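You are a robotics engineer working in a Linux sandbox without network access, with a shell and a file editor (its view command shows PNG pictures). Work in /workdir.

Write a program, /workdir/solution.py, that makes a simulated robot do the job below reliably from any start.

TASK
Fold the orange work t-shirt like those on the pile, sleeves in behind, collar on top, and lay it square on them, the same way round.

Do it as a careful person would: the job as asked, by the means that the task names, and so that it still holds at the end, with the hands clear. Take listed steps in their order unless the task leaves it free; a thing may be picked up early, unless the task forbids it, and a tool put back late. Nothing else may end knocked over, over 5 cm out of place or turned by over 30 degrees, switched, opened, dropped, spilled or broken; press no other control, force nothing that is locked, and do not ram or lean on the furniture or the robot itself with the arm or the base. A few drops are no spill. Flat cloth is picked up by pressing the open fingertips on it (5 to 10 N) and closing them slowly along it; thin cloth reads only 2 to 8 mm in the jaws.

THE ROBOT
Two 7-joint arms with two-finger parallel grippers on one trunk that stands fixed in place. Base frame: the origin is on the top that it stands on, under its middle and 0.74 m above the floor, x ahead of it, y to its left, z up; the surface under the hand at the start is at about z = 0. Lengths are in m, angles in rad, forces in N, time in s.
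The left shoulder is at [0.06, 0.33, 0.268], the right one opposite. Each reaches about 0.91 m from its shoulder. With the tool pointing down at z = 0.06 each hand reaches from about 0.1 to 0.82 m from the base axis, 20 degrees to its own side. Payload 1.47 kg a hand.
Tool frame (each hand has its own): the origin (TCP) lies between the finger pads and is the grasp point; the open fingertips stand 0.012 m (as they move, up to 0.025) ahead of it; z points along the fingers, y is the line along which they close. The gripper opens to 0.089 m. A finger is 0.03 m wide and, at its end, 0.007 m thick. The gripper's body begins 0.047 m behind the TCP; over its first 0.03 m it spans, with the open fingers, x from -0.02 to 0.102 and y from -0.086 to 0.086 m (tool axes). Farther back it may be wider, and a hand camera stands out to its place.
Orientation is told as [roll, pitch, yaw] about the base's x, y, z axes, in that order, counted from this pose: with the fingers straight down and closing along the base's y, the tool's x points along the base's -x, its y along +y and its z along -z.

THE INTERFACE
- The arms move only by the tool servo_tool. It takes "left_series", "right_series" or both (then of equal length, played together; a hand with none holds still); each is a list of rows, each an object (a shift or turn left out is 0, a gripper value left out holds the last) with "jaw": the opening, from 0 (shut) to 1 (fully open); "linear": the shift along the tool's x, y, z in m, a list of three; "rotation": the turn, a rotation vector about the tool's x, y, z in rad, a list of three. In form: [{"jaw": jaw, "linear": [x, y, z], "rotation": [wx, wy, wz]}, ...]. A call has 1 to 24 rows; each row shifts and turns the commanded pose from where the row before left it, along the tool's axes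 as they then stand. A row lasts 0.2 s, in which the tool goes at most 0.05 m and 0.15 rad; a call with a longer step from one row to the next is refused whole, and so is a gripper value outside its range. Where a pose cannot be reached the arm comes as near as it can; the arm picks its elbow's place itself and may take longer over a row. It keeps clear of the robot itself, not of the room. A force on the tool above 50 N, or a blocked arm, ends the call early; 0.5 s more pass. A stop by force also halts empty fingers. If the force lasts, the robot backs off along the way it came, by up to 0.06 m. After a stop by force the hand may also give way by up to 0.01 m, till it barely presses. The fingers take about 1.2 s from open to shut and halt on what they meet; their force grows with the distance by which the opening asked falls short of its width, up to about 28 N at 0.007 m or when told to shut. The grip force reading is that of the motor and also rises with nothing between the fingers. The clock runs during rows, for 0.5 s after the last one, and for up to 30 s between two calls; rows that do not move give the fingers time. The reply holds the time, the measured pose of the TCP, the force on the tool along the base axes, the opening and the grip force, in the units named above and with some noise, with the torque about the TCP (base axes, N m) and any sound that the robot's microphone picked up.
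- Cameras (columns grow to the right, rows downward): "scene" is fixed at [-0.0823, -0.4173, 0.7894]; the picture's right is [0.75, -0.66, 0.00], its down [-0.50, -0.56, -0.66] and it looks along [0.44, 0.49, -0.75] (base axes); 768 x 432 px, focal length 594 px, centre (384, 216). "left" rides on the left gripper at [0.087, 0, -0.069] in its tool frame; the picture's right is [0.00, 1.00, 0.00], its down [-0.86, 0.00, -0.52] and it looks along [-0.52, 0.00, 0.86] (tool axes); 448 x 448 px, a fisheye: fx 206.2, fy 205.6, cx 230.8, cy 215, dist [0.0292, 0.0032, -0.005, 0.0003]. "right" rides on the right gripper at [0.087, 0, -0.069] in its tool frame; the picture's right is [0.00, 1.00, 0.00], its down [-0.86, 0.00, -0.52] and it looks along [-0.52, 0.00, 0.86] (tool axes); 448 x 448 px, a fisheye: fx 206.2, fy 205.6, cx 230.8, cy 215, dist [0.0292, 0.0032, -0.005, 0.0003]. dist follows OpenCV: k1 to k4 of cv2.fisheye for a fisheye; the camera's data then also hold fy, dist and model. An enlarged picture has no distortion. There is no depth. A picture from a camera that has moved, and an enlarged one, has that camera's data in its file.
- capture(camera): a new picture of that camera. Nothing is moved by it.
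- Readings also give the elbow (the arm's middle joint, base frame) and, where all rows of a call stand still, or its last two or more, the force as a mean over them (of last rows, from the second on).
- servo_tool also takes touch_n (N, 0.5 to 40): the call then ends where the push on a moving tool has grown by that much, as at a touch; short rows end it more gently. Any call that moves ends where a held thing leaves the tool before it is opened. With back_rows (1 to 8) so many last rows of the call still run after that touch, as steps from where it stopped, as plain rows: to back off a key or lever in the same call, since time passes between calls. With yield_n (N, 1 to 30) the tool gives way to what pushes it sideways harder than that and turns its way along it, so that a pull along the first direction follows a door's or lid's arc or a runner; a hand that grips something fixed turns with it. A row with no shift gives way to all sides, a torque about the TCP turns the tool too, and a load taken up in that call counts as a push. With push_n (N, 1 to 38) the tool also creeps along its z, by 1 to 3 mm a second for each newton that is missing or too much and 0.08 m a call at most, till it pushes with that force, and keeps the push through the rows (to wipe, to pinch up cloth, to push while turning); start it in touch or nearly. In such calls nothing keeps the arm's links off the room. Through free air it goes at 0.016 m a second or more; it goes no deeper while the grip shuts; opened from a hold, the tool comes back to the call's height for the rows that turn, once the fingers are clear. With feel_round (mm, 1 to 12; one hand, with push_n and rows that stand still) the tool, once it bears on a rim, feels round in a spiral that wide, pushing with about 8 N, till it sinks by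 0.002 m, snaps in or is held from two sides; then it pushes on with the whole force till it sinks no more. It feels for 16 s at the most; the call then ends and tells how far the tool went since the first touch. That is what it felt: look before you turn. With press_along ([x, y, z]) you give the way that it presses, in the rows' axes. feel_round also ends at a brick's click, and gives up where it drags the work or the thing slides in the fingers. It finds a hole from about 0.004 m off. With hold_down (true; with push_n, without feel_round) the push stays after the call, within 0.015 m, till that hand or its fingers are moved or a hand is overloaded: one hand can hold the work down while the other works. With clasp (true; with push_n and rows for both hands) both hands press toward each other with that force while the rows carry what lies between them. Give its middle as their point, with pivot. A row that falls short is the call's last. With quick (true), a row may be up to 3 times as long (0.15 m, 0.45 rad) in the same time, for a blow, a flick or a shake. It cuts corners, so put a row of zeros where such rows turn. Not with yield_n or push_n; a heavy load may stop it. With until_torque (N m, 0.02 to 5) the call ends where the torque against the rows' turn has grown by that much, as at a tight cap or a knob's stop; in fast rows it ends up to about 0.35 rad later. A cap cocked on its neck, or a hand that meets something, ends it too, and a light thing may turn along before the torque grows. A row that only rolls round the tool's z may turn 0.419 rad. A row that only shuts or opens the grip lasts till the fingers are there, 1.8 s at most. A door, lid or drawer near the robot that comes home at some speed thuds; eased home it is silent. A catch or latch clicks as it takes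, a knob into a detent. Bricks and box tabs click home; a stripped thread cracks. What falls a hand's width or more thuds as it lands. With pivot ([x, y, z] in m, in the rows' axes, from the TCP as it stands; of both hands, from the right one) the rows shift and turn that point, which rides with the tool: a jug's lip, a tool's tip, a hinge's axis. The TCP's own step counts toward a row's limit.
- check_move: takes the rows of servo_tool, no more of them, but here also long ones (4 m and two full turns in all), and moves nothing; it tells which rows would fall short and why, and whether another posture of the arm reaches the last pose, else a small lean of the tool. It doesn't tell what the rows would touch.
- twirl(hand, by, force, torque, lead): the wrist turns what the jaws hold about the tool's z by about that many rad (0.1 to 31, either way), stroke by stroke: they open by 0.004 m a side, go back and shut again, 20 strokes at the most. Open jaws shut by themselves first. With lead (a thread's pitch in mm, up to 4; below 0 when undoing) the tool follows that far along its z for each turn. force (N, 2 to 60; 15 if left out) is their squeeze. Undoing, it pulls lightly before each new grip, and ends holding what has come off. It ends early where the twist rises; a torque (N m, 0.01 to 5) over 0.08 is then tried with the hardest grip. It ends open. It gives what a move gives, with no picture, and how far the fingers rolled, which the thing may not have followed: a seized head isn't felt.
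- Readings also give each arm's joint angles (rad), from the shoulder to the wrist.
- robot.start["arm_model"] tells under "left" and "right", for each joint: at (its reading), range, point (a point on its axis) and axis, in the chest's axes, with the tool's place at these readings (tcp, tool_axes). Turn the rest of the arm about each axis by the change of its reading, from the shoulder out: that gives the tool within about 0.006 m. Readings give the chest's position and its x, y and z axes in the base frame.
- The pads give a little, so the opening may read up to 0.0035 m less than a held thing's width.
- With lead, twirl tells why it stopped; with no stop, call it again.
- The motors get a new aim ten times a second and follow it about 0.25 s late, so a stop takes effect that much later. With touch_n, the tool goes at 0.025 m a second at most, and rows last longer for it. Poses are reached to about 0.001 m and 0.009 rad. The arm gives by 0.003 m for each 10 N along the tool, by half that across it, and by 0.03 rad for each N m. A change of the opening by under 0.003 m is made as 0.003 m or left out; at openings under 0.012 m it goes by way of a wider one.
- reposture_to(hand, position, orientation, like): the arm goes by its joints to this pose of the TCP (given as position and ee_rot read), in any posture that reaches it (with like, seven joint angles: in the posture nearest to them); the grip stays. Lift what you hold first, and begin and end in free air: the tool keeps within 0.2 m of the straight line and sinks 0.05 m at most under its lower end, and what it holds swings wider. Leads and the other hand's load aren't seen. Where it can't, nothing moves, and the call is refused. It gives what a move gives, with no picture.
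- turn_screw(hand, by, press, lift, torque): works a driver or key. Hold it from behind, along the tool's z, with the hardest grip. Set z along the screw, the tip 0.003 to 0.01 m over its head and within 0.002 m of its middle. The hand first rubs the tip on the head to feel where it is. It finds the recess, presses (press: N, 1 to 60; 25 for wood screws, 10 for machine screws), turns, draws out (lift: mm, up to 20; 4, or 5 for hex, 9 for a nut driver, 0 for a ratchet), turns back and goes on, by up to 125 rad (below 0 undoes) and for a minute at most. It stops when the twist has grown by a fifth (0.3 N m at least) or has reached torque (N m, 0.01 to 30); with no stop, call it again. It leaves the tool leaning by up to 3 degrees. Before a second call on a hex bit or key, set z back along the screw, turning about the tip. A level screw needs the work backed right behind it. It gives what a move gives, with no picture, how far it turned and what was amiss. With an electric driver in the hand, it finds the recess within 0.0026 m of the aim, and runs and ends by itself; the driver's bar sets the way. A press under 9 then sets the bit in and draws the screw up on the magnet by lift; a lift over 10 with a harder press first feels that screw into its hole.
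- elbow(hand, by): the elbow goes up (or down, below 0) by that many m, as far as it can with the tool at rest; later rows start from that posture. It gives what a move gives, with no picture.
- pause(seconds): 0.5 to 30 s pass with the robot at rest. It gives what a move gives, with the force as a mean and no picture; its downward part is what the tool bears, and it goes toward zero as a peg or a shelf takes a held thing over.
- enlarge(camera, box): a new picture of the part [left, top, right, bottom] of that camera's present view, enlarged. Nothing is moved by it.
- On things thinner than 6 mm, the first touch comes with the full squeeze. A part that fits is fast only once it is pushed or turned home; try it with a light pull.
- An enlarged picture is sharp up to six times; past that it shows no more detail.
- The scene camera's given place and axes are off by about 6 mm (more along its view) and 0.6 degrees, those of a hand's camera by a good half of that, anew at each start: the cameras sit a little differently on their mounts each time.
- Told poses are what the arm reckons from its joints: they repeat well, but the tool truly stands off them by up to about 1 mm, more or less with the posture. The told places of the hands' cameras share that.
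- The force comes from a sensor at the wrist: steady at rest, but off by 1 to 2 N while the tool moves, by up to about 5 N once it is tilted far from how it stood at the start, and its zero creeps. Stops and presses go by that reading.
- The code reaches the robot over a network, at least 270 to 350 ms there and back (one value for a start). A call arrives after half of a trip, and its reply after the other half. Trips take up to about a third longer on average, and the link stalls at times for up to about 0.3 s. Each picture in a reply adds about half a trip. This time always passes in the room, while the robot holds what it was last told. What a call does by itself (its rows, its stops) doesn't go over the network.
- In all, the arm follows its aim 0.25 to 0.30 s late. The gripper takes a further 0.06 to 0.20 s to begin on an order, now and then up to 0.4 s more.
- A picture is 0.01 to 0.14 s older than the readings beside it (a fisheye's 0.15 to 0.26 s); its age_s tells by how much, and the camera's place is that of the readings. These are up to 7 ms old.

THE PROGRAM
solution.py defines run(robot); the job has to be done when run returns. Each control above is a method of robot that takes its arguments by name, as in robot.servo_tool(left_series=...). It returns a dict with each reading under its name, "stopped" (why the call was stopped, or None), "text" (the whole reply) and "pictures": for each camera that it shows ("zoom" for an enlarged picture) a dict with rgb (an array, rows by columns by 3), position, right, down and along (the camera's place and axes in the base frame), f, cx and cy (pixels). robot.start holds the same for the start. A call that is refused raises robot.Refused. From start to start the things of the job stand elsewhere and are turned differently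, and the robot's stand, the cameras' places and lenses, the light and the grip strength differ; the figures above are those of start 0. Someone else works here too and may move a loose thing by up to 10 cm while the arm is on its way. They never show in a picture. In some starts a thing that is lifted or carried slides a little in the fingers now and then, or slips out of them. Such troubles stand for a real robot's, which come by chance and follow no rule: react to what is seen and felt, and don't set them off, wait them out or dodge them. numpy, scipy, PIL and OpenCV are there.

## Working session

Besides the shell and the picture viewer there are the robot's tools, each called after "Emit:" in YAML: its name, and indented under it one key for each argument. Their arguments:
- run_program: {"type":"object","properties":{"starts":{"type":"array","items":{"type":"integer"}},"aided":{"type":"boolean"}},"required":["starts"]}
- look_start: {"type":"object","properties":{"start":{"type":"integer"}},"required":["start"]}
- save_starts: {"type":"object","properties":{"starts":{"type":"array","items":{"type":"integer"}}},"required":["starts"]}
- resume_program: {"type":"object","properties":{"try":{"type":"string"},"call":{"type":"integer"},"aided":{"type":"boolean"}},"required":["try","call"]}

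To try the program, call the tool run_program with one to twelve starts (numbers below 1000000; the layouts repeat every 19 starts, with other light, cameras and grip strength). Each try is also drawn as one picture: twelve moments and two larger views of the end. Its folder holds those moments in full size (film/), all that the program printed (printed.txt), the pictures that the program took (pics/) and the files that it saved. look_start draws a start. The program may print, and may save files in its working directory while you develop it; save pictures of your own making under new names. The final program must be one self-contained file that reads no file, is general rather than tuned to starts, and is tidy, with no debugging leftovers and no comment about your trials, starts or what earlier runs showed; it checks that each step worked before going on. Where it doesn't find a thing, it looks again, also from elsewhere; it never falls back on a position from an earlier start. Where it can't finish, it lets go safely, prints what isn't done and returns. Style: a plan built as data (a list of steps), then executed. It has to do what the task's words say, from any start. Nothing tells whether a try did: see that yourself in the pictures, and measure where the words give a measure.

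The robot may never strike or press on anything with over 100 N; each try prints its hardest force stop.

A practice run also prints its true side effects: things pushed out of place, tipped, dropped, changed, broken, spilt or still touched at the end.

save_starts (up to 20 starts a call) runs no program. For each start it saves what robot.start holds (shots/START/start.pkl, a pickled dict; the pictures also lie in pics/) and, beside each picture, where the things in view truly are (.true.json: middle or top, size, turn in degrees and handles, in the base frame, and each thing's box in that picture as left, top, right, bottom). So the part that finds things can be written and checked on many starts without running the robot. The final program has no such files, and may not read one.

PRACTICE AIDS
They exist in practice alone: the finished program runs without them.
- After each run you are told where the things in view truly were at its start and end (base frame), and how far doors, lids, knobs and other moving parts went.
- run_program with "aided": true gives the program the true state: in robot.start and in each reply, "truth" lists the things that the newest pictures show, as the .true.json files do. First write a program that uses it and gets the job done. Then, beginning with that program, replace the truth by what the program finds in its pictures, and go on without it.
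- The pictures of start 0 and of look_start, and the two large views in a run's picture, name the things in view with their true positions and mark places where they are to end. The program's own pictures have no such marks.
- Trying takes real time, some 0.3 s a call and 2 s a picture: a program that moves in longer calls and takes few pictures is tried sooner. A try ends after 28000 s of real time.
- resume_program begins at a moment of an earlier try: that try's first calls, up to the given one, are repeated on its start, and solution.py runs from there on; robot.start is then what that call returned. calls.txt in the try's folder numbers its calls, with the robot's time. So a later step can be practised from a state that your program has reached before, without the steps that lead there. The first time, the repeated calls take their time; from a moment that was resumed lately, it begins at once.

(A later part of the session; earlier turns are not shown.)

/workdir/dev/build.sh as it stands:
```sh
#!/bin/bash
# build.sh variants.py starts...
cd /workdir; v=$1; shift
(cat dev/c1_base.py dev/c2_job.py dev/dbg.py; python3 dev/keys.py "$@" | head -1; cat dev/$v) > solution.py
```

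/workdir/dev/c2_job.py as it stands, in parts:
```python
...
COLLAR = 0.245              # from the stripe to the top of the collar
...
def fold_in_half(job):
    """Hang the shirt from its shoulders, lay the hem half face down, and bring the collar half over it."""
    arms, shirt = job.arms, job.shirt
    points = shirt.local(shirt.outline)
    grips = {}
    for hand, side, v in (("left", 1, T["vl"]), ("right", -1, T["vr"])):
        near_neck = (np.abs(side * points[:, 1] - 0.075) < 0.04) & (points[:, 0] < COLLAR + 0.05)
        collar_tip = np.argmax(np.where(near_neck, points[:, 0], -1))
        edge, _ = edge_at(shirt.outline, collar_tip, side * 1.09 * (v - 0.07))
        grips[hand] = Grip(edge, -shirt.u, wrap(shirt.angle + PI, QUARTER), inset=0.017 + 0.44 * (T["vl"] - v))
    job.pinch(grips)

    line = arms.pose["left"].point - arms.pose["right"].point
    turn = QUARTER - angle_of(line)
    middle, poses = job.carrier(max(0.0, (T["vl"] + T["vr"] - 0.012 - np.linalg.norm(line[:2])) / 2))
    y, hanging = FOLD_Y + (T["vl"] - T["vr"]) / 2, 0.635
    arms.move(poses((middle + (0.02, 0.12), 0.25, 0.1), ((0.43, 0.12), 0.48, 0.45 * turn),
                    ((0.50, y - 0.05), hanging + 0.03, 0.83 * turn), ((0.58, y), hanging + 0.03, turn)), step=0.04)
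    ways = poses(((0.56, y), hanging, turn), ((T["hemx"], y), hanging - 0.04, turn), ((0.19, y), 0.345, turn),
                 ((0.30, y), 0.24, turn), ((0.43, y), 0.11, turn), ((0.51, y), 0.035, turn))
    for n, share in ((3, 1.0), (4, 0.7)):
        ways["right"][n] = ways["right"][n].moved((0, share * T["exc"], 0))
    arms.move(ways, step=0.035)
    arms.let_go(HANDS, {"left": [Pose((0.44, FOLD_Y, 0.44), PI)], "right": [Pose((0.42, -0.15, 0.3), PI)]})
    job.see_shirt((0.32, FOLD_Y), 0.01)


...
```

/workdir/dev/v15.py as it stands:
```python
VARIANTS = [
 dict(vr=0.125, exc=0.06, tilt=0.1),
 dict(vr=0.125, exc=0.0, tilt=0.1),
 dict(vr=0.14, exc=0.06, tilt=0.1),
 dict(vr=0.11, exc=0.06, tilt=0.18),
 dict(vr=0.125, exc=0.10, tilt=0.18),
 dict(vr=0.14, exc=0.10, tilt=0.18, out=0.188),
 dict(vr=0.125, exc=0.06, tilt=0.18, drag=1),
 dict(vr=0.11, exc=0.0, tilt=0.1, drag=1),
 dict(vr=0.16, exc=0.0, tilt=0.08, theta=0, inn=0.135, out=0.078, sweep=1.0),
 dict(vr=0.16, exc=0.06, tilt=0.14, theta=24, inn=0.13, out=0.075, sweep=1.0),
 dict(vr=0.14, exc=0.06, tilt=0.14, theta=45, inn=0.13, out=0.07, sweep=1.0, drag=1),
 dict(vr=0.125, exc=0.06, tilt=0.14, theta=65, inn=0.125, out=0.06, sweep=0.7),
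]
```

View /workdir/tmp/o.jpg

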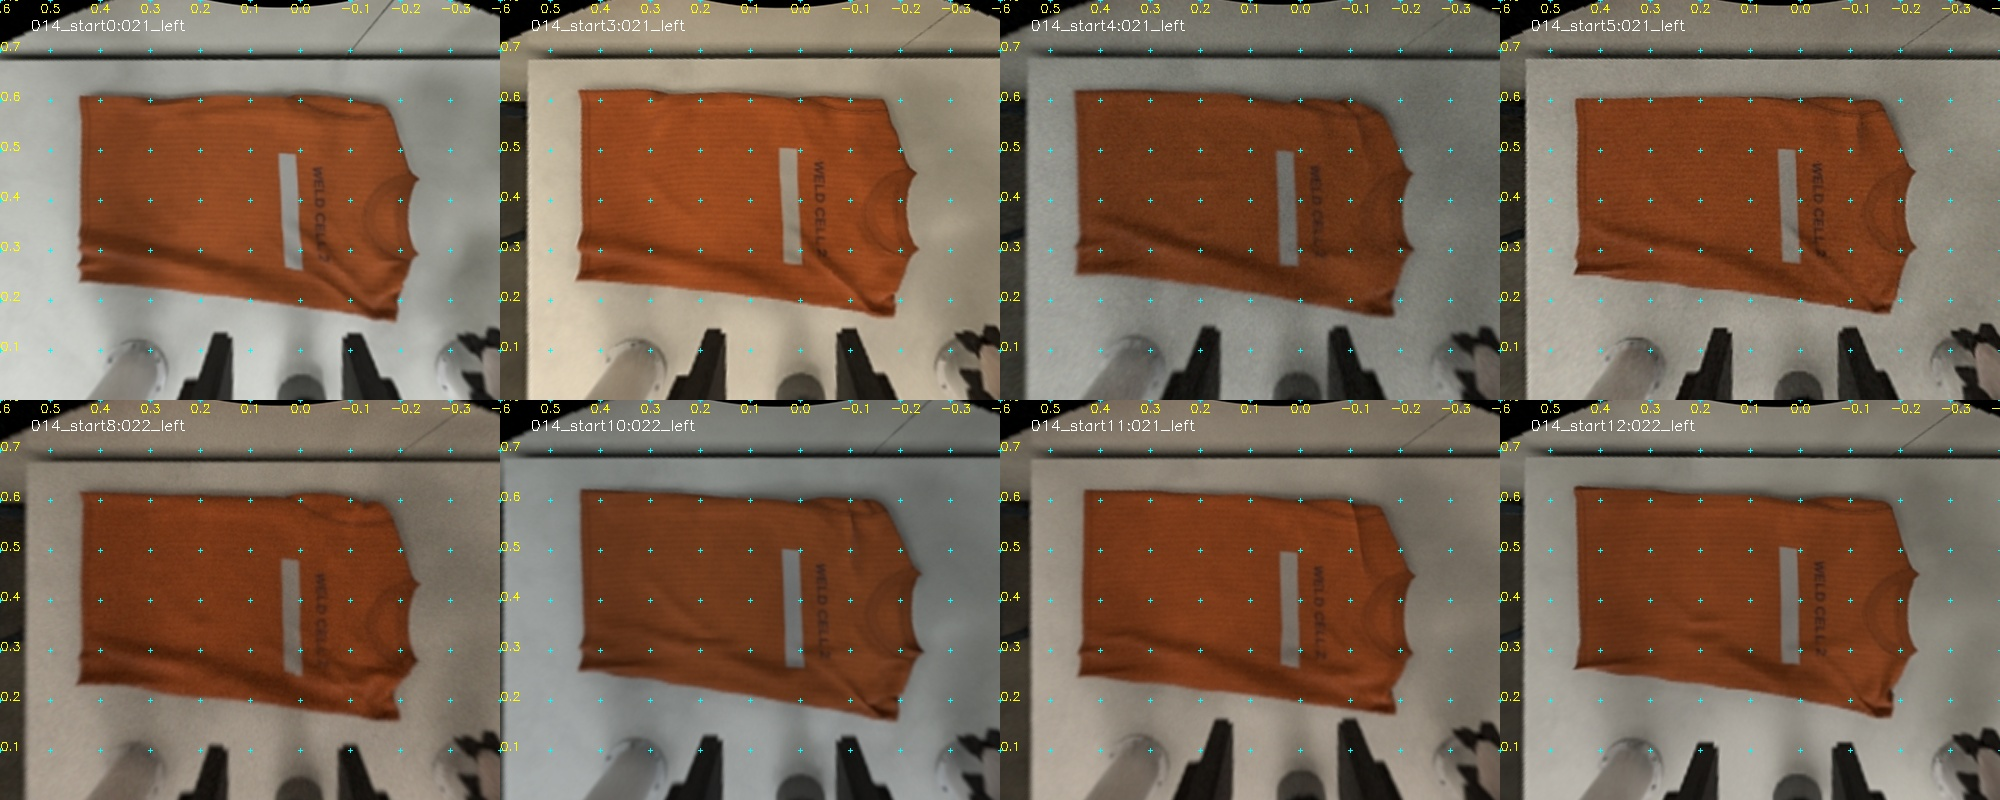

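```bash
cd /workdir && python3 - <<'E'
p='dev/c2_job.py'; s=open(p).read()
s=s.replace("(np.abs(side * points[:, 1] - 0.075) < 0.04) & (points[:, 0] < COLLAR + 0.05)","(np.abs(side * points[:, 1] - 0.08) < 0.065) & (points[:, 0] < COLLAR + 0.05)")
open(p,'w').write(s)
E
dev/build.sh v15.py 16 7 9 18 1 2 6 15 14 3 12 0 && for n in 0 4 5 8 10 11 12 13 14 16 17; do echo "--- $n"; python3 dev/mock2.py $n $((n%12)) | cut -c1-150 | grep -v "REACH (10"; grep -h "PINCH\|SEEN see_shirt" tmp/log.txt; done
```

```text
--- 0
variant 0 {'vr': 0.125, 'exc': 0.06, 'tilt': 0.1}
calls 55 time 170.55000000000007 cpu 1.197838693
  REACH (35, 'left') 4 ([0.56, 0.14, 0.14], np.float64(0.0), np.float64(0.681), np.float64(0.6))
  REACH (36, 'left') 5 ([0.56, 0.14, 0.06], np.float64(0.0), np.float64(0.681), np.float64(0.6))
  REACH (37, 'left') 8 ([0.56, 0.14, 0.02], np.float64(0.0), np.float64(0.681), np.float64(0.6))
  REACH (38, 'left') 3 ([0.56, 0.18, 0.1], np.float64(0.0), np.float64(0.682), np.float64(0.5))
  REACH (39, 'left') 13 ([0.56, 0.19, 0.15], np.float64(0.0), np.float64(0.682), np.float64(0.4))
  REACH (41, 'left') 10 ([0.55, -0.27, 0.08], np.float64(0.0), np.float64(0.66), np.float64(1.2))
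  REACH (42, 'left') 5 ([0.55, -0.27, 0.08], np.float64(0.0), np.float64(0.66), np.float64(1.2))
PINCH {'right': ([0.398, -0.181], 'fix -0.001', None)}
PINCH {'left': ([0.185, -0.147], 'fix -0.002', None)}
SEEN see_shirt [0.379, 0.02] -86.5 deg box [-0.424, -0.226] [0.255, 0.253]
PINCH {'left': ([0.538, -0.175], 'fix -0.001', [0.204, 0.147]), 'right': ([0.239, -0.171], 'fix -0.002', [0.182, -0.151])}
SEEN see_shirt [0.31, 0.291] 1.0 deg box [-0.071, -0.197] [0.267, 0.215]
SEEN see_shirt [0.31, 0.291] 1.0 deg box [-0.071, -0.197] [0.267, 0.215]
PINCH {'left': ([0.556, 0.145], 'fix 0.000', [0.243, -0.15]), 'right': ([0.259, 0.147], 'fix -0.005', [-0.053, -0.143])}
--- 4
variant 4 {'vr': 0.125, 'exc': 0.1, 'tilt': 0.18}
calls 49 time 160.95000000000002 cpu 1.0194533510000001
  REACH (16, 'left') 2 ([0.57, -0.02, 0.25], np.float64(0.0), np.float64(0.652), np.float64(-0.8))
  REACH (34, 'left') 3 ([0.53, 0.14, 0.14], np.float64(0.0), np.float64(0.654), np.float64(0.6))
  REACH (35, 'left') 5 ([0.53, 0.14, 0.06], np.float64(0.0), np.float64(0.654), np.float64(0.6))
  REACH (36, 'left') 8 ([0.53, 0.14, 0.03], np.float64(0.0), np.float64(0.654), np.float64(0.6))
  REACH (37, 'left') 3 ([0.53, 0.19, 0.12], np.float64(0.0), np.float64(0.655), np.float64(0.3))
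  REACH (38, 'left') 6 ([0.53, 0.2, 0.15], np.float64(0.0), np.float64(0.655), np.float64(0.3))
PINCH {'right': ([0.394, -0.166], 'fix -0.001', None)}
PINCH {'left': ([0.171, -0.159], 'fix -0.004', None)}
SEEN see_shirt [0.383, 0.027] -87.8 deg box [-0.42, -0.219] [0.248, 0.251]
PINCH {'left': ([0.548, -0.159], 'fix -0.001', [0.192, 0.158]), 'right': ([0.249, -0.162], 'fix -0.002', [0.183, -0.142])}
SEEN see_shirt [0.326, 0.291] 2.2 deg box [-0.096, -0.206] [0.248, 0.229]
SEEN see_shirt [0.326, 0.291] 2.2 deg box [-0.096, -0.206] [0.248, 0.229]
PINCH {'left': ([0.528, 0.149], 'fix 0.000', [0.196, -0.15]), 'right': ([0.255, 0.146], 'fix -0.005', [-0.077, -0.143])}
--- 5
variant 5 {'vr': 0.14, 'exc': 0.1, 'tilt': 0.18, 'out': 0.188}
calls 50 time 162.8 cpu 0.9693631650000001
  REACH (16, 'left') 4 ([0.57, -0.03, 0.25], np.float64(0.0), np.float64(0.655), np.float64(-0.8))
  REACH (35, 'left') 3 ([0.54, 0.14, 0.14], np.float64(0.0), np.float64(0.662), np.float64(0.5))
  REACH (36, 'left') 5 ([0.54, 0.14, 0.06], np.float64(0.0), np.float64(0.662), np.float64(0.6))
  REACH (37, 'left') 8 ([0.54, 0.14, 0.02], np.float64(0.0), np.float64(0.662), np.float64(0.6))
  REACH (38, 'left') 3 ([0.54, 0.18, 0.1], np.float64(0.0), np.float64(0.663), np.float64(0.4))
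  REACH (39, 'left') 9 ([0.54, 0.2, 0.15], np.float64(0.0), np.float64(0.663), np.float64(0.3))
PINCH {'right': ([0.405, -0.19], 'fix -0.001', None)}
PINCH {'left': ([0.175, -0.164], 'fix -0.005', None)}
SEEN see_shirt [0.389, 0.023] -87.5 deg box [-0.427, -0.219] [0.251, 0.23]
PINCH {'left': ([0.551, -0.164], 'fix -0.001', [0.194, 0.154]), 'right': ([0.239, -0.168], 'fix -0.002', [0.184, -0.158])}
SEEN see_shirt [0.319, 0.297] 1.3 deg box [-0.088, -0.255] [0.254, 0.237]
SEEN see_shirt [0.319, 0.297] 1.3 deg box [-0.088, -0.255] [0.254, 0.237]
PINCH {'left': ([0.537, 0.147], 'fix 0.000', [0.214, -0.155]), 'right': ([0.255, 0.153], 'fix -0.005', [-0.068, -0.143])}
--- 8
variant 8 {'vr': 0.16, 'exc': 0.0, 'tilt': 0.08, 'theta': 0, 'inn': 0.135, 'out': 0.078, 'sweep': 1.0}
calls 55 time 175.75000000000003 cpu 1.126618714
PINCH {'right': ([0.389, -0.158], 'fix -0.001', None)}
PINCH {'left': ([0.174, -0.164], 'fix -0.004', None)}
SEEN see_shirt [0.368, 0.018] -88.1 deg box [-0.423, -0.21] [0.251, 0.26]
PINCH {'left': ([0.53, -0.179], 'fix -0.001', [0.202, 0.156]), 'right': ([0.199, -0.166], 'fix -0.000', [0.178, -0.175])}
SEEN see_shirt [0.305, 0.303] 3.0 deg box [-0.105, -0.252] [0.256, 0.26]
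SEEN see_shirt [0.305, 0.303] 3.0 deg box [-0.105, -0.252] [0.256, 0.26]
PINCH {'left': ([0.526, 0.179], 'fix 0.000', [0.214, -0.135]), 'right': ([0.226, 0.155], 'fix -0.004', [-0.086, -0.143])}
--- 10
variant 10 {'vr': 0.14, 'exc': 0.06, 'tilt': 0.14, 'theta': 45, 'inn': 0.13, 'out': 0.07, 'sweep': 1.0, 'drag': 1}
calls 56 time 178.60000000000002 cpu 1.143373738
  REACH (16, 'left') 3 ([0.57, -0.04, 0.25], np.float64(0.0), np.float64(0.652), np.float64(-0.7))
  REACH (51, 'right') 3 ([0.53, -0.59, 0.14], np.float64(0.0), np.float64(0.651), np.float64(-0.5))
  REACH (52, 'right') 2 ([0.53, -0.59, 0.05], np.float64(0.0), np.float64(0.651), np.float64(-0.5))
PINCH {'right': ([0.393, -0.164], 'fix -0.001', None)}
PINCH {'left': ([0.177, -0.163], 'fix -0.002', None)}
SEEN see_shirt [0.384, 0.015] -87.8 deg box [-0.425, -0.227] [0.253, 0.25]
PINCH {'left': ([0.548, -0.172], 'fix -0.002', [0.193, 0.157]), 'right': ([0.23, -0.18], 'fix -0.003', [0.189, -0.161])}
SEEN see_shirt [0.304, 0.299] 4.4 deg box [-0.09, -0.253] [0.26, 0.266]
SEEN see_shirt [0.304, 0.299] 4.4 deg box [-0.09, -0.253] [0.26, 0.266]
PINCH {'left': ([0.553, 0.163], 'fix 0.000', [0.238, -0.155]), 'right': ([0.247, 0.151], 'fix -0.005', [-0.068, -0.143])}
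--- 11
variant 11 {'vr': 0.125, 'exc': 0.06, 'tilt': 0.14, 'theta': 65, 'inn': 0.125, 'out': 0.06, 'sweep': 0.7}
calls 55 time 175.15000000000003 cpu 1.1449306000000001
  REACH (16, 'left') 1 ([0.56, -0.03, 0.25], np.float64(0.0), np.float64(0.648), np.float64(-0.7))
  REACH (35, 'left') 3 ([0.54, 0.15, 0.14], np.float64(0.0), np.float64(0.657), np.float64(1.1))
  REACH (36, 'left') 5 ([0.54, 0.15, 0.06], np.float64(0.0), np.float64(0.657), np.float64(1.1))
  REACH (37, 'left') 3 ([0.54, 0.15, 0.02], np.float64(0.0), np.float64(0.657), np.float64(1.2))
PINCH {'right': ([0.364, -0.227], 'fix -0.001', None)}
PINCH {'left': ([0.186, -0.154], 'fix -0.001', None)}
SEEN see_shirt [0.382, 0.022] -89.0 deg box [-0.418, -0.209] [0.246, 0.243]
PINCH {'left': ([0.543, -0.162], 'fix -0.001', [0.186, 0.158]), 'right': ([0.243, -0.159], 'fix -0.003', [0.178, -0.142])}
SEEN see_shirt [0.317, 0.293] 4.1 deg box [-0.092, -0.219] [0.254, 0.254]
SEEN see_shirt [0.317, 0.293] 4.1 deg box [-0.092, -0.219] [0.254, 0.254]
PINCH {'left': ([0.541, 0.157], 'fix 0.000', [0.214, -0.152]), 'right': ([0.254, 0.145], 'fix -0.004', [-0.074, -0.143])}
--- 12
variant 0 {'vr': 0.125, 'exc': 0.06, 'tilt': 0.1}
calls 55 time 173.35000000000002 cpu 1.238555932
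  REACH (16, 'left') 3 ([0.57, -0.04, 0.25], np.float64(0.0), np.float64(0.654), np.float64(-0.8))
  REACH (35, 'left') 5 ([0.58, 0.14, 0.14], np.float64(0.0), np.float64(0.709), np.float64(0.4))
  REACH (36, 'left') 5 ([0.58, 0.14, 0.06], np.float64(0.0), np.float64(0.709), np.float64(0.4))
  REACH (37, 'left') 8 ([0.58, 0.14, 0.02], np.float64(0.0), np.float64(0.709), np.float64(0.4))
  REACH (38, 'left') 3 ([0.59, 0.18, 0.12], np.float64(0.0), np.float64(0.711), np.float64(0.3))
  REACH (39, 'left') 18 ([0.59, 0.19, 0.15], np.float64(0.0), np.float64(0.711), np.float64(0.2))
  REACH (40, 'left') 9 ([0.55, 0.02, 0.34], np.float64(0.0), np.float64(0.674), np.float64(0.7))
  REACH (41, 'left') 12 ([0.57, -0.22, 0.12], np.float64(0.0), np.float64(0.677), np.float64(0.9))
  REACH (42, 'left') 7 ([0.57, -0.27, 0.08], np.float64(0.0), np.float64(0.677), np.float64(1.0))
PINCH {'right': ([0.417, -0.141], 'fix -0.001', None)}
PINCH {'left': ([0.168, -0.165], 'fix -0.003', None)}
SEEN see_shirt [0.39, 0.022] -88.7 deg box [-0.424, -0.224] [0.255, 0.245]
PINCH {'left': ([0.548, -0.176], 'fix -0.001', [0.201, 0.154]), 'right': ([0.25, -0.164], 'fix -0.003', [0.183, -0.143])}
SEEN see_shirt [0.318, 0.288] 0.9 deg box [-0.1, -0.222] [0.258, 0.241]
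SEEN see_shirt [0.318, 0.288] 0.9 deg box [-0.1, -0.222] [0.258, 0.241]
PINCH {'left': ([0.584, 0.142], 'fix 0.000', [0.263, -0.15]), 'right': ([0.284, 0.144], 'fix 0.002', [-0.037, -0.143])}
--- 13
variant 1 {'vr': 0.125, 'exc': 0.0, 'tilt': 0.1}
Not done: slide the pile back (the pile does not slide as it should)
calls 75 time 216.75000000000014 cpu 1.6227824590000002
  REACH (16, 'left') 4 ([0.57, -0.03, 0.25], np.float64(0.0), np.float64(0.654), np.float64(-0.6))
PINCH {'right': ([0.393, -0.161], 'fix -0.001', None)}
PINCH {'left': ([0.174, -0.163], 'fix -0.001', None)}
SEEN see_shirt [0.384, 0.026] -86.6 deg box [-0.423, -0.221] [0.255, 0.262]
PINCH {'left': ([0.55, -0.167], 'fix -0.001', [0.202, 0.155]), 'right': ([0.254, -0.167], 'fix -0.002', [0.185, -0.141])}
SEEN see_shirt [0.319, 0.287] 2.0 deg box [-0.108, -0.253] [0.25, 0.266]
SEEN see_shirt [0.319, 0.287] 2.0 deg box [-0.108, -0.253] [0.25, 0.266]
PINCH {'left': ([0.492, 0.143], 'fix 0.000', [0.168, -0.15]), 'right': ([0.233, 0.141], 'fix -0.005', [-0.091, -0.143])}
--- 14
variant 2 {'vr': 0.14, 'exc': 0.06, 'tilt': 0.1}
calls 55 time 173.54999999999998 cpu 1.236762197
  REACH (16, 'left') 4 ([0.57, -0.02, 0.25], np.float64(0.0), np.float64(0.655), np.float64(-0.8))
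  REACH (35, 'left') 4 ([0.56, 0.15, 0.14], np.float64(0.0), np.float64(0.686), np.float64(0.4))
  REACH (36, 'left') 5 ([0.56, 0.15, 0.06], np.float64(0.0), np.float64(0.686), np.float64(0.4))
  REACH (37, 'left') 8 ([0.56, 0.15, 0.02], np.float64(0.0), np.float64(0.686), np.float64(0.4))
  REACH (38, 'left') 3 ([0.56, 0.19, 0.1], np.float64(0.0), np.float64(0.686), np.float64(0.3))
  REACH (39, 'left') 14 ([0.56, 0.2, 0.15], np.float64(0.0), np.float64(0.686), np.float64(0.3))
  REACH (40, 'left') 3 ([0.53, 0.02, 0.34], np.float64(0.0), np.float64(0.652), np.float64(0.7))
  REACH (41, 'left') 12 ([0.55, -0.25, 0.1], np.float64(0.0), np.float64(0.66), np.float64(1.0))
  REACH (42, 'left') 5 ([0.55, -0.27, 0.08], np.float64(0.0), np.float64(0.66), np.float64(1.0))
  REACH (52, 'right') 2 ([0.23, -0.44, 0.02], np.float64(0.024), np.float64(0.313), np.float64(-2.2))
  REACH (53, 'right') 1 ([0.23, -0.44, 0.06], np.float64(0.009), np.float64(0.313), np.float64(-2.2))
PINCH {'right': ([0.37, -0.196], 'fix -0.001', None)}
PINCH {'left': ([0.176, -0.166], 'fix -0.002', None)}
SEEN see_shirt [0.388, 0.022] -86.8 deg box [-0.427, -0.232] [0.251, 0.255]
PINCH {'left': ([0.552, -0.156], 'fix -0.001', [0.187, 0.154]), 'right': ([0.24, -0.166], 'fix -0.003', [0.18, -0.158])}
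SEEN see_shirt [0.307, 0.289] 3.5 deg box [-0.07, -0.22] [0.287, 0.265]
SEEN see_shirt [0.307, 0.289] 3.5 deg box [-0.07, -0.22] [0.287, 0.265]
PINCH {'left': ([0.56, 0.155], 'fix 0.000', [0.245, -0.15]), 'right': ([0.264, 0.144], 'fix -0.004', [-0.052, -0.143])}
--- 16
variant 4 {'vr': 0.125, 'exc': 0.1, 'tilt': 0.18}
calls 49 time 158.95000000000002 cpu 1.137302497
  REACH (34, 'left') 3 ([0.53, 0.14, 0.14], np.float64(0.0), np.float64(0.658), np.float64(0.6))
  REACH (35, 'left') 5 ([0.53, 0.14, 0.06], np.float64(0.0), np.float64(0.658), np.float64(0.6))
  REACH (36, 'left') 8 ([0.53, 0.14, 0.03], np.float64(0.0), np.float64(0.658), np.float64(0.6))
  REACH (37, 'left') 3 ([0.53, 0.17, 0.1], np.float64(0.0), np.float64(0.659), np.float64(0.4))
  REACH (38, 'left') 8 ([0.53, 0.19, 0.15], np.float64(0.0), np.float64(0.659), np.float64(0.3))
PINCH {'right': ([0.395, -0.183], 'fix -0.001', None)}
PINCH {'left': ([0.183, -0.117], 'fix -0.000', None)}
SEEN see_shirt [0.379, 0.025] -86.1 deg box [-0.421, -0.22] [0.243, 0.266]
PINCH {'left': ([0.531, -0.159], 'fix -0.001', [0.194, 0.139]), 'right': ([0.256, -0.169], 'fix -0.002', [0.185, -0.135])}
SEEN see_shirt [0.309, 0.291] 0.9 deg box [-0.083, -0.208] [0.253, 0.263]
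SEEN see_shirt [0.309, 0.291] 0.9 deg box [-0.083, -0.208] [0.253, 0.263]
PINCH {'left': ([0.532, 0.144], 'fix 0.000', [0.221, -0.15]), 'right': ([0.248, 0.147], 'fix -0.004', [-0.064, -0.143])}
--- 17
variant 5 {'vr': 0.14, 'exc': 0.1, 'tilt': 0.18, 'out': 0.188}
calls 54 time 172.49999999999997 cpu 1.262468538
  REACH (16, 'left') 4 ([0.57, -0.02, 0.25], np.float64(0.0), np.float64(0.656), np.float64(-0.7))
  REACH (24, 'right') 2 ([0.05, -0.72, 0.02], np.float64(0.011), np.float64(0.086), np.float64(2.1))
  REACH (51, 'right') 4 ([0.16, -0.5, 0.02], np.float64(0.065), np.float64(0.243), np.float64(-2.1))
  REACH (52, 'right') 1 ([0.16, -0.5, 0.06], np.float64(0.016), np.float64(0.243), np.float64(-2.1))
PINCH {'right': ([0.387, -0.212], 'fix -0.001', None)}
PINCH {'left': ([0.184, -0.152], 'fix 0.000', None)}
SEEN see_shirt [0.389, 0.028] -87.4 deg box [-0.426, -0.219] [0.252, 0.247]
PINCH {'left': ([0.552, -0.153], 'fix -0.001', [0.188, 0.155]), 'right': ([0.241, -0.169], 'fix -0.002', [0.189, -0.156])}
SEEN see_shirt [0.319, 0.282] 1.1 deg box [-0.096, -0.221] [0.257, 0.253]
SEEN see_shirt [0.319, 0.282] 1.1 deg box [-0.096, -0.221] [0.257, 0.253]
PINCH {'left': ([0.515, 0.131], 'fix 0.000', [0.193, -0.155]), 'right': ([0.244, 0.138], 'fix -0.004', [-0.077, -0.143])}
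```

Emit:
run_program:
  starts: [16,7,9,18,1,2,6,15,14,3,12,0]
  aided: true

```text
start 16: the program ran to its end; ended at 189 s after 68 calls; force stops 0; side effects: none; picture: runs/015_start16/film.png
truly, at the start (base frame, m): orange work t-shirt middle [0.246, -0.125, 0.017], its own corners (two of the hem, then the upper outer ends) [[0.438, 0.095, 0.002], [0.021, -0.096, 0.002], [0.423, -0.334, 0.002], [0.263, -0.047, 0.07]], the middle of its top edge [0.282, -0.175, 0.04], 35% lying open; folded orange t-shirt middle [0.312, -0.628, 0.029], turned -82.0 degrees; folded orange t-shirt middle [0.314, -0.616, 0.009], turned -85.0 degrees
truly, at the end (base frame, m): orange work t-shirt middle [0.301, -0.64, 0.052], its own corners (two of the hem, then the upper outer ends) [[0.408, -0.647, 0.041], [0.469, -0.774, 0.032], [0.257, -0.725, 0.047], [0.383, -0.688, 0.042]], the middle of its top edge [0.485, -0.588, 0.041], 29% lying open; folded orange t-shirt middle [0.32, -0.622, 0.029], turned -83.0 degrees; folded orange t-shirt middle [0.324, -0.614, 0.009], turned -84.0 degrees
variant 0 {'vr': 0.125, 'exc': 0.06, 'tilt': 0.1}

start 7: the program ran to its end; ended at 105 s after 36 calls; force stops 1, the hardest at 50 N; side effects: shirt pile was pushed out of place; shirt pile is still touched; picture: runs/015_start7/film.png
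truly, at the start (base frame, m): orange work t-shirt middle [0.192, -0.135, 0.017], its own corners (two of the hem, then the upper outer ends) [[0.311, 0.132, 0.002], [-0.031, -0.174, 0.002], [0.423, -0.282, 0.002], [0.186, -0.055, 0.07]], the middle of its top edge [0.242, -0.172, 0.04], 35% lying open; folded orange t-shirt middle [0.229, -0.594, 0.029], turned -82.0 degrees; folded orange t-shirt middle [0.231, -0.582, 0.009], turned -85.0 degrees
truly, at the end (base frame, m): orange work t-shirt middle [0.37, 0.299, 0.009], its own corners (two of the hem, then the upper outer ends) [[0.509, 0.525, 0.002], [0.485, 0.258, 0.008], [0.483, 0.177, 0.009], [0.333, 0.466, 0.005]], the middle of its top edge [0.55, 0.275, 0.002], 42% lying open; folded orange t-shirt middle [0.347, -0.555, 0.009], turned -82.0 degrees; folded orange t-shirt middle [0.357, -0.569, 0.029], turned -82.0 degrees
variant 1 {'vr': 0.125, 'exc': 0.0, 'tilt': 0.1}
Not done: slide the pile over (stopped in row 10 (right hand): the force on the tool passed its limit at 50 N (the readings are from after the stop); the commanded pose is now the measured one)

start 9: the program ran to its end; ended at 40 s after 15 calls; force stops 1, the hardest at 50 N; side effects: shirt is still touched; picture: runs/015_start9/film.png
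truly, at the start (base frame, m): orange work t-shirt middle [0.23, -0.151, 0.017], its own corners (two of the hem, then the upper outer ends) [[0.351, 0.115, 0.002], [0.007, -0.188, 0.002], [0.46, -0.3, 0.002], [0.224, -0.071, 0.07]], the middle of its top edge [0.28, -0.189, 0.04], 35% lying open; folded orange t-shirt middle [0.264, -0.691, 0.029], turned -84.0 degrees; folded orange t-shirt middle [0.267, -0.681, 0.009], turned -86.0 degrees
truly, at the end (base frame, m): orange work t-shirt middle [0.595, 0.079, 0.228], its own corners (two of the hem, then the upper outer ends) [[0.609, 0.445, 0.022], [0.585, 0.415, 0.286], [0.575, -0.152, 0.337], [0.507, -0.036, 0.01]], the middle of its top edge [0.616, -0.195, 0.255], 14% lying open
variant 2 {'vr': 0.14, 'exc': 0.06, 'tilt': 0.1}
Not done: spread the shirt out (stopped in row 11 (left hand): the force on the tool passed its limit at 50 N (the readings are from after the stop); the commanded pose is now the measured one)

start 18: the program ran to its end; ended at 102 s after 37 calls; force stops 1, the hardest at 50 N; side effects: shirt pile was pushed out of place; shirt pile is still touched; picture: runs/015_start18/film.png
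truly, at the start (base frame, m): orange work t-shirt middle [0.218, -0.139, 0.017], its own corners (two of the hem, then the upper outer ends) [[0.374, 0.108, 0.002], [-0.008, -0.146, 0.002], [0.426, -0.318, 0.002], [0.223, -0.06, 0.07]], the middle of its top edge [0.262, -0.183, 0.04], 35% lying open; folded orange t-shirt middle [0.204, -0.596, 0.029], turned -92.0 degrees; folded orange t-shirt middle [0.21, -0.596, 0.009], turned -95.0 degrees
truly, at the end (base frame, m): orange work t-shirt middle [0.37, 0.297, 0.013], its own corners (two of the hem, then the upper outer ends) [[0.502, 0.466, 0.005], [0.453, 0.184, 0.006], [0.505, 0.184, 0.007], [0.347, 0.45, 0.007]], the middle of its top edge [0.566, 0.292, 0.002], 38% lying open; folded orange t-shirt middle [0.347, -0.576, 0.009], turned -87.0 degrees; folded orange t-shirt middle [0.347, -0.587, 0.029], turned -85.0 degrees
variant 3 {'vr': 0.11, 'exc': 0.06, 'tilt': 0.18}
Not done: slide the pile over (stopped in row 11 (right hand): the force on the tool passed its limit at 50 N (the readings are from after the stop); the commanded pose is now the measured one)

start 1: the program ran to its end; ended at 177 s after 66 calls; force stops 1, the hardest at 50 N; side effects: shirt pile was pushed out of place; shirt pile was pushed out of place; shirt pile is still touched; picture: runs/015_start1/film.png
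truly, at the start (base frame, m): orange work t-shirt middle [0.242, -0.158, 0.017], its own corners (two of the hem, then the upper outer ends) [[0.425, 0.069, 0.002], [0.016, -0.139, 0.002], [0.428, -0.36, 0.002], [0.256, -0.08, 0.07]], the middle of its top edge [0.281, -0.207, 0.04], 35% lying open; folded orange t-shirt middle [0.258, -0.683, 0.029], turned -94.0 degrees; folded orange t-shirt middle [0.263, -0.685, 0.009], turned -97.0 degrees
truly, at the end (base frame, m): orange work t-shirt middle [0.28, -0.623, 0.051], its own corners (two of the hem, then the upper outer ends) [[0.403, -0.636, 0.05], [0.367, -0.762, 0.006], [0.335, -0.57, 0.056], [0.334, -0.694, 0.041]], the middle of its top edge [0.481, -0.628, 0.041], 29% lying open; folded orange t-shirt middle [0.329, -0.526, 0.009], turned -101.0 degrees; folded orange t-shirt middle [0.302, -0.613, 0.029], turned -101.0 degrees
variant 4 {'vr': 0.125, 'exc': 0.1, 'tilt': 0.18}
Not done: slide the pile back (stopped in row 11 (right hand): the force on the tool passed its limit at 50 N (the readings are from after the stop); the commanded pose is now the measured one)

start 2: the program ran to its end; ended at 205 s after 75 calls; force stops 0; side effects: none; picture: runs/015_start2/film.png
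truly, at the start (base frame, m): orange work t-shirt middle [0.257, -0.159, 0.017], its own corners (two of the hem, then the upper outer ends) [[0.384, 0.104, 0.002], [0.033, -0.191, 0.002], [0.483, -0.314, 0.002], [0.253, -0.079, 0.07]], the middle of its top edge [0.306, -0.198, 0.04], 35% lying open; folded orange t-shirt middle [0.212, -0.626, 0.029], turned -95.0 degrees; folded orange t-shirt middle [0.217, -0.629, 0.009], turned -98.0 degrees
truly, at the end (base frame, m): orange work t-shirt middle [0.199, -0.63, 0.051], its own corners (two of the hem, then the upper outer ends) [[0.3, -0.667, 0.041], [0.314, -0.816, 0.002], [0.18, -0.641, 0.051], [0.278, -0.686, 0.042]], the middle of its top edge [0.39, -0.631, 0.041], 31% lying open; folded orange t-shirt middle [0.218, -0.625, 0.029], turned -95.0 degrees; folded orange t-shirt middle [0.23, -0.632, 0.009], turned -96.0 degrees
variant 5 {'vr': 0.14, 'exc': 0.1, 'tilt': 0.18, 'out': 0.188}

start 6: the program ran to its end; ended at 184 s after 65 calls; force stops 1, the hardest at 50 N; side effects: shirt pile was pushed out of place; shirt pile was pushed out of place; shirt pile is still touched; picture: runs/015_start6/film.png
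truly, at the start (base frame, m): orange work t-shirt middle [0.247, -0.148, 0.017], its own corners (two of the hem, then the upper outer ends) [[0.32, 0.134, 0.002], [0.033, -0.224, 0.002], [0.499, -0.256, 0.002], [0.228, -0.071, 0.07]], the middle of its top edge [0.302, -0.177, 0.04], 35% lying open; folded orange t-shirt middle [0.212, -0.672, 0.029], turned -74.0 degrees; folded orange t-shirt middle [0.213, -0.666, 0.009], turned -77.0 degrees
truly, at the end (base frame, m): orange work t-shirt middle [0.241, -0.558, 0.048], its own corners (two of the hem, then the upper outer ends) [[0.144, -0.616, 0.04], [0.193, -0.455, 0.055], [0.398, -0.618, 0.041], [0.313, -0.66, 0.046]], the middle of its top edge [0.476, -0.558, 0.041], 32% lying open; folded orange t-shirt middle [0.312, -0.515, 0.009], turned -97.0 degrees; folded orange t-shirt middle [0.31, -0.563, 0.029], turned -97.0 degrees
variant 6 {'vr': 0.125, 'exc': 0.06, 'tilt': 0.18, 'drag': 1}
Not done: slide the pile back (stopped in row 10 (right hand): the force on the tool passed its limit at 50 N (the readings are from after the stop); the commanded pose is now the measured one)

start 15: the program ran to its end; ended at 138 s after 52 calls; force stops 0; side effects: shirt pile was pushed out of place; shirt is still touched; picture: runs/015_start15/film.png
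truly, at the start (base frame, m): orange work t-shirt middle [0.256, -0.183, 0.017], its own corners (two of the hem, then the upper outer ends) [[0.422, 0.057, 0.002], [0.029, -0.18, 0.002], [0.455, -0.371, 0.002], [0.264, -0.104, 0.07]], the middle of its top edge [0.298, -0.229, 0.04], 35% lying open; folded orange t-shirt middle [0.265, -0.651, 0.029], turned -86.0 degrees; folded orange t-shirt middle [0.268, -0.643, 0.009], turned -88.0 degrees
truly, at the end (base frame, m): orange work t-shirt middle [0.352, 0.287, 0.011], its own corners (two of the hem, then the upper outer ends) [[0.471, 0.491, 0.002], [0.487, 0.105, 0.012], [0.288, 0.111, 0.021], [0.351, 0.462, 0.01]], the middle of its top edge [0.559, 0.277, 0.002], 42% lying open; folded orange t-shirt middle [0.389, -0.161, 0.029], turned -83.0 degrees; folded orange t-shirt middle [0.392, -0.156, 0.009], turned -85.0 degrees
variant 7 {'vr': 0.11, 'exc': 0.0, 'tilt': 0.1, 'drag': 1}
Not done: fold the sides in, onto the pile (the left hand caught no cloth)

start 14: the program ran to its end; ended at 205 s after 75 calls; force stops 0; side effects: none; picture: runs/015_start14/film.png
truly, at the start (base frame, m): orange work t-shirt middle [0.212, -0.154, 0.017], its own corners (two of the hem, then the upper outer ends) [[0.372, 0.09, 0.002], [-0.014, -0.157, 0.002], [0.416, -0.337, 0.002], [0.218, -0.075, 0.07]], the middle of its top edge [0.255, -0.199, 0.04], 35% lying open; folded orange t-shirt middle [0.246, -0.62, 0.029], turned -85.0 degrees; folded orange t-shirt middle [0.249, -0.611, 0.009], turned -87.0 degrees
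truly, at the end (base frame, m): orange work t-shirt middle [0.231, -0.625, 0.051], its own corners (two of the hem, then the upper outer ends) [[0.329, -0.588, 0.052], [0.346, -0.697, 0.041], [0.249, -0.677, 0.04], [0.31, -0.624, 0.04]], the middle of its top edge [0.423, -0.629, 0.041], 32% lying open; folded orange t-shirt middle [0.249, -0.619, 0.029], turned -85.0 degrees; folded orange t-shirt middle [0.26, -0.612, 0.009], turned -86.0 degrees
variant 8 {'vr': 0.16, 'exc': 0.0, 'tilt': 0.08, 'theta': 0, 'inn': 0.135, 'out': 0.078, 'sweep': 1.0}

start 3: the program ran to its end; ended at 102 s after 37 calls; force stops 1, the hardest at 50 N; side effects: shirt pile was pushed out of place; shirt pile is still touched; picture: runs/015_start3/film.png
truly, at the start (base frame, m): orange work t-shirt middle [0.227, -0.158, 0.017], its own corners (two of the hem, then the upper outer ends) [[0.46, 0.019, 0.002], [0.013, -0.084, 0.002], [0.359, -0.398, 0.002], [0.26, -0.085, 0.07]], the middle of its top edge [0.253, -0.215, 0.04], 35% lying open; folded orange t-shirt middle [0.208, -0.585, 0.029], turned -95.0 degrees; folded orange t-shirt middle [0.213, -0.588, 0.009], turned -97.0 degrees
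truly, at the end (base frame, m): orange work t-shirt middle [0.368, 0.287, 0.01], its own corners (two of the hem, then the upper outer ends) [[0.498, 0.508, 0.002], [0.499, 0.096, 0.002], [0.363, 0.135, 0.018], [0.33, 0.45, 0.015]], the middle of its top edge [0.559, 0.283, 0.002], 42% lying open; folded orange t-shirt middle [0.291, -0.574, 0.009], turned -90.0 degrees; folded orange t-shirt middle [0.287, -0.58, 0.029], turned -88.0 degrees
variant 9 {'vr': 0.16, 'exc': 0.06, 'tilt': 0.14, 'theta': 24, 'inn': 0.13, 'out': 0.075, 'sweep': 1.0}
Not done: slide the pile over (stopped in row 8 (right hand): the force on the tool passed its limit at 50 N (the readings are from after the stop); the commanded pose is now the measured one)

start 12: the program ran to its end; ended at 198 s after 70 calls; force stops 0; side effects: none; picture: runs/015_start12/film.png
truly, at the start (base frame, m): orange work t-shirt middle [0.254, -0.155, 0.017], its own corners (two of the hem, then the upper outer ends) [[0.328, 0.128, 0.002], [0.04, -0.229, 0.002], [0.506, -0.263, 0.002], [0.235, -0.077, 0.07]], the middle of its top edge [0.309, -0.184, 0.04], 35% lying open; folded orange t-shirt middle [0.285, -0.665, 0.029], turned -99.0 degrees; folded orange t-shirt middle [0.29, -0.663, 0.009], turned -101.0 degrees
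truly, at the end (base frame, m): orange work t-shirt middle [0.269, -0.678, 0.05], its own corners (two of the hem, then the upper outer ends) [[0.353, -0.688, 0.054], [0.34, -0.716, 0.054], [0.381, -0.768, 0.04], [0.354, -0.716, 0.045]], the middle of its top edge [0.477, -0.702, 0.039], 32% lying open; folded orange t-shirt middle [0.293, -0.665, 0.029], turned -99.0 degrees; folded orange t-shirt middle [0.298, -0.671, 0.009], turned -99.0 degrees
variant 10 {'vr': 0.14, 'exc': 0.06, 'tilt': 0.14, 'theta': 45, 'inn': 0.13, 'out': 0.07, 'sweep': 1.0, 'drag': 1}

start 0: the program ran to its end; ended at 182 s after 67 calls; force stops 0; side effects: shirt pile was pushed out of place; picture: runs/015_start0/film.png
truly, at the start (base frame, m): orange work t-shirt middle [0.244, -0.136, 0.017], its own corners (two of the hem, then the upper outer ends) [[0.412, 0.103, 0.002], [0.017, -0.131, 0.002], [0.442, -0.325, 0.002], [0.253, -0.057, 0.07]], the middle of its top edge [0.286, -0.182, 0.04], 35% lying open
truly, at the end (base frame, m): orange work t-shirt middle [0.287, -0.586, 0.051], its own corners (two of the hem, then the upper outer ends) [[0.397, -0.631, 0.041], [0.406, -0.733, 0.046], [0.195, -0.663, 0.047], [0.335, -0.654, 0.04]], the middle of its top edge [0.477, -0.629, 0.039], 30% lying open; folded orange t-shirt middle [0.323, -0.521, 0.009], turned -108.0 degrees; folded orange t-shirt middle [0.297, -0.581, 0.029], turned -107.0 degrees
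variant 11 {'vr': 0.125, 'exc': 0.06, 'tilt': 0.14, 'theta': 65, 'inn': 0.125, 'out': 0.06, 'sweep': 0.7}
Not done: slide the pile back (stopped in row 3 (right hand): the held thing left the tool; the commanded pose is now the measured one)
```

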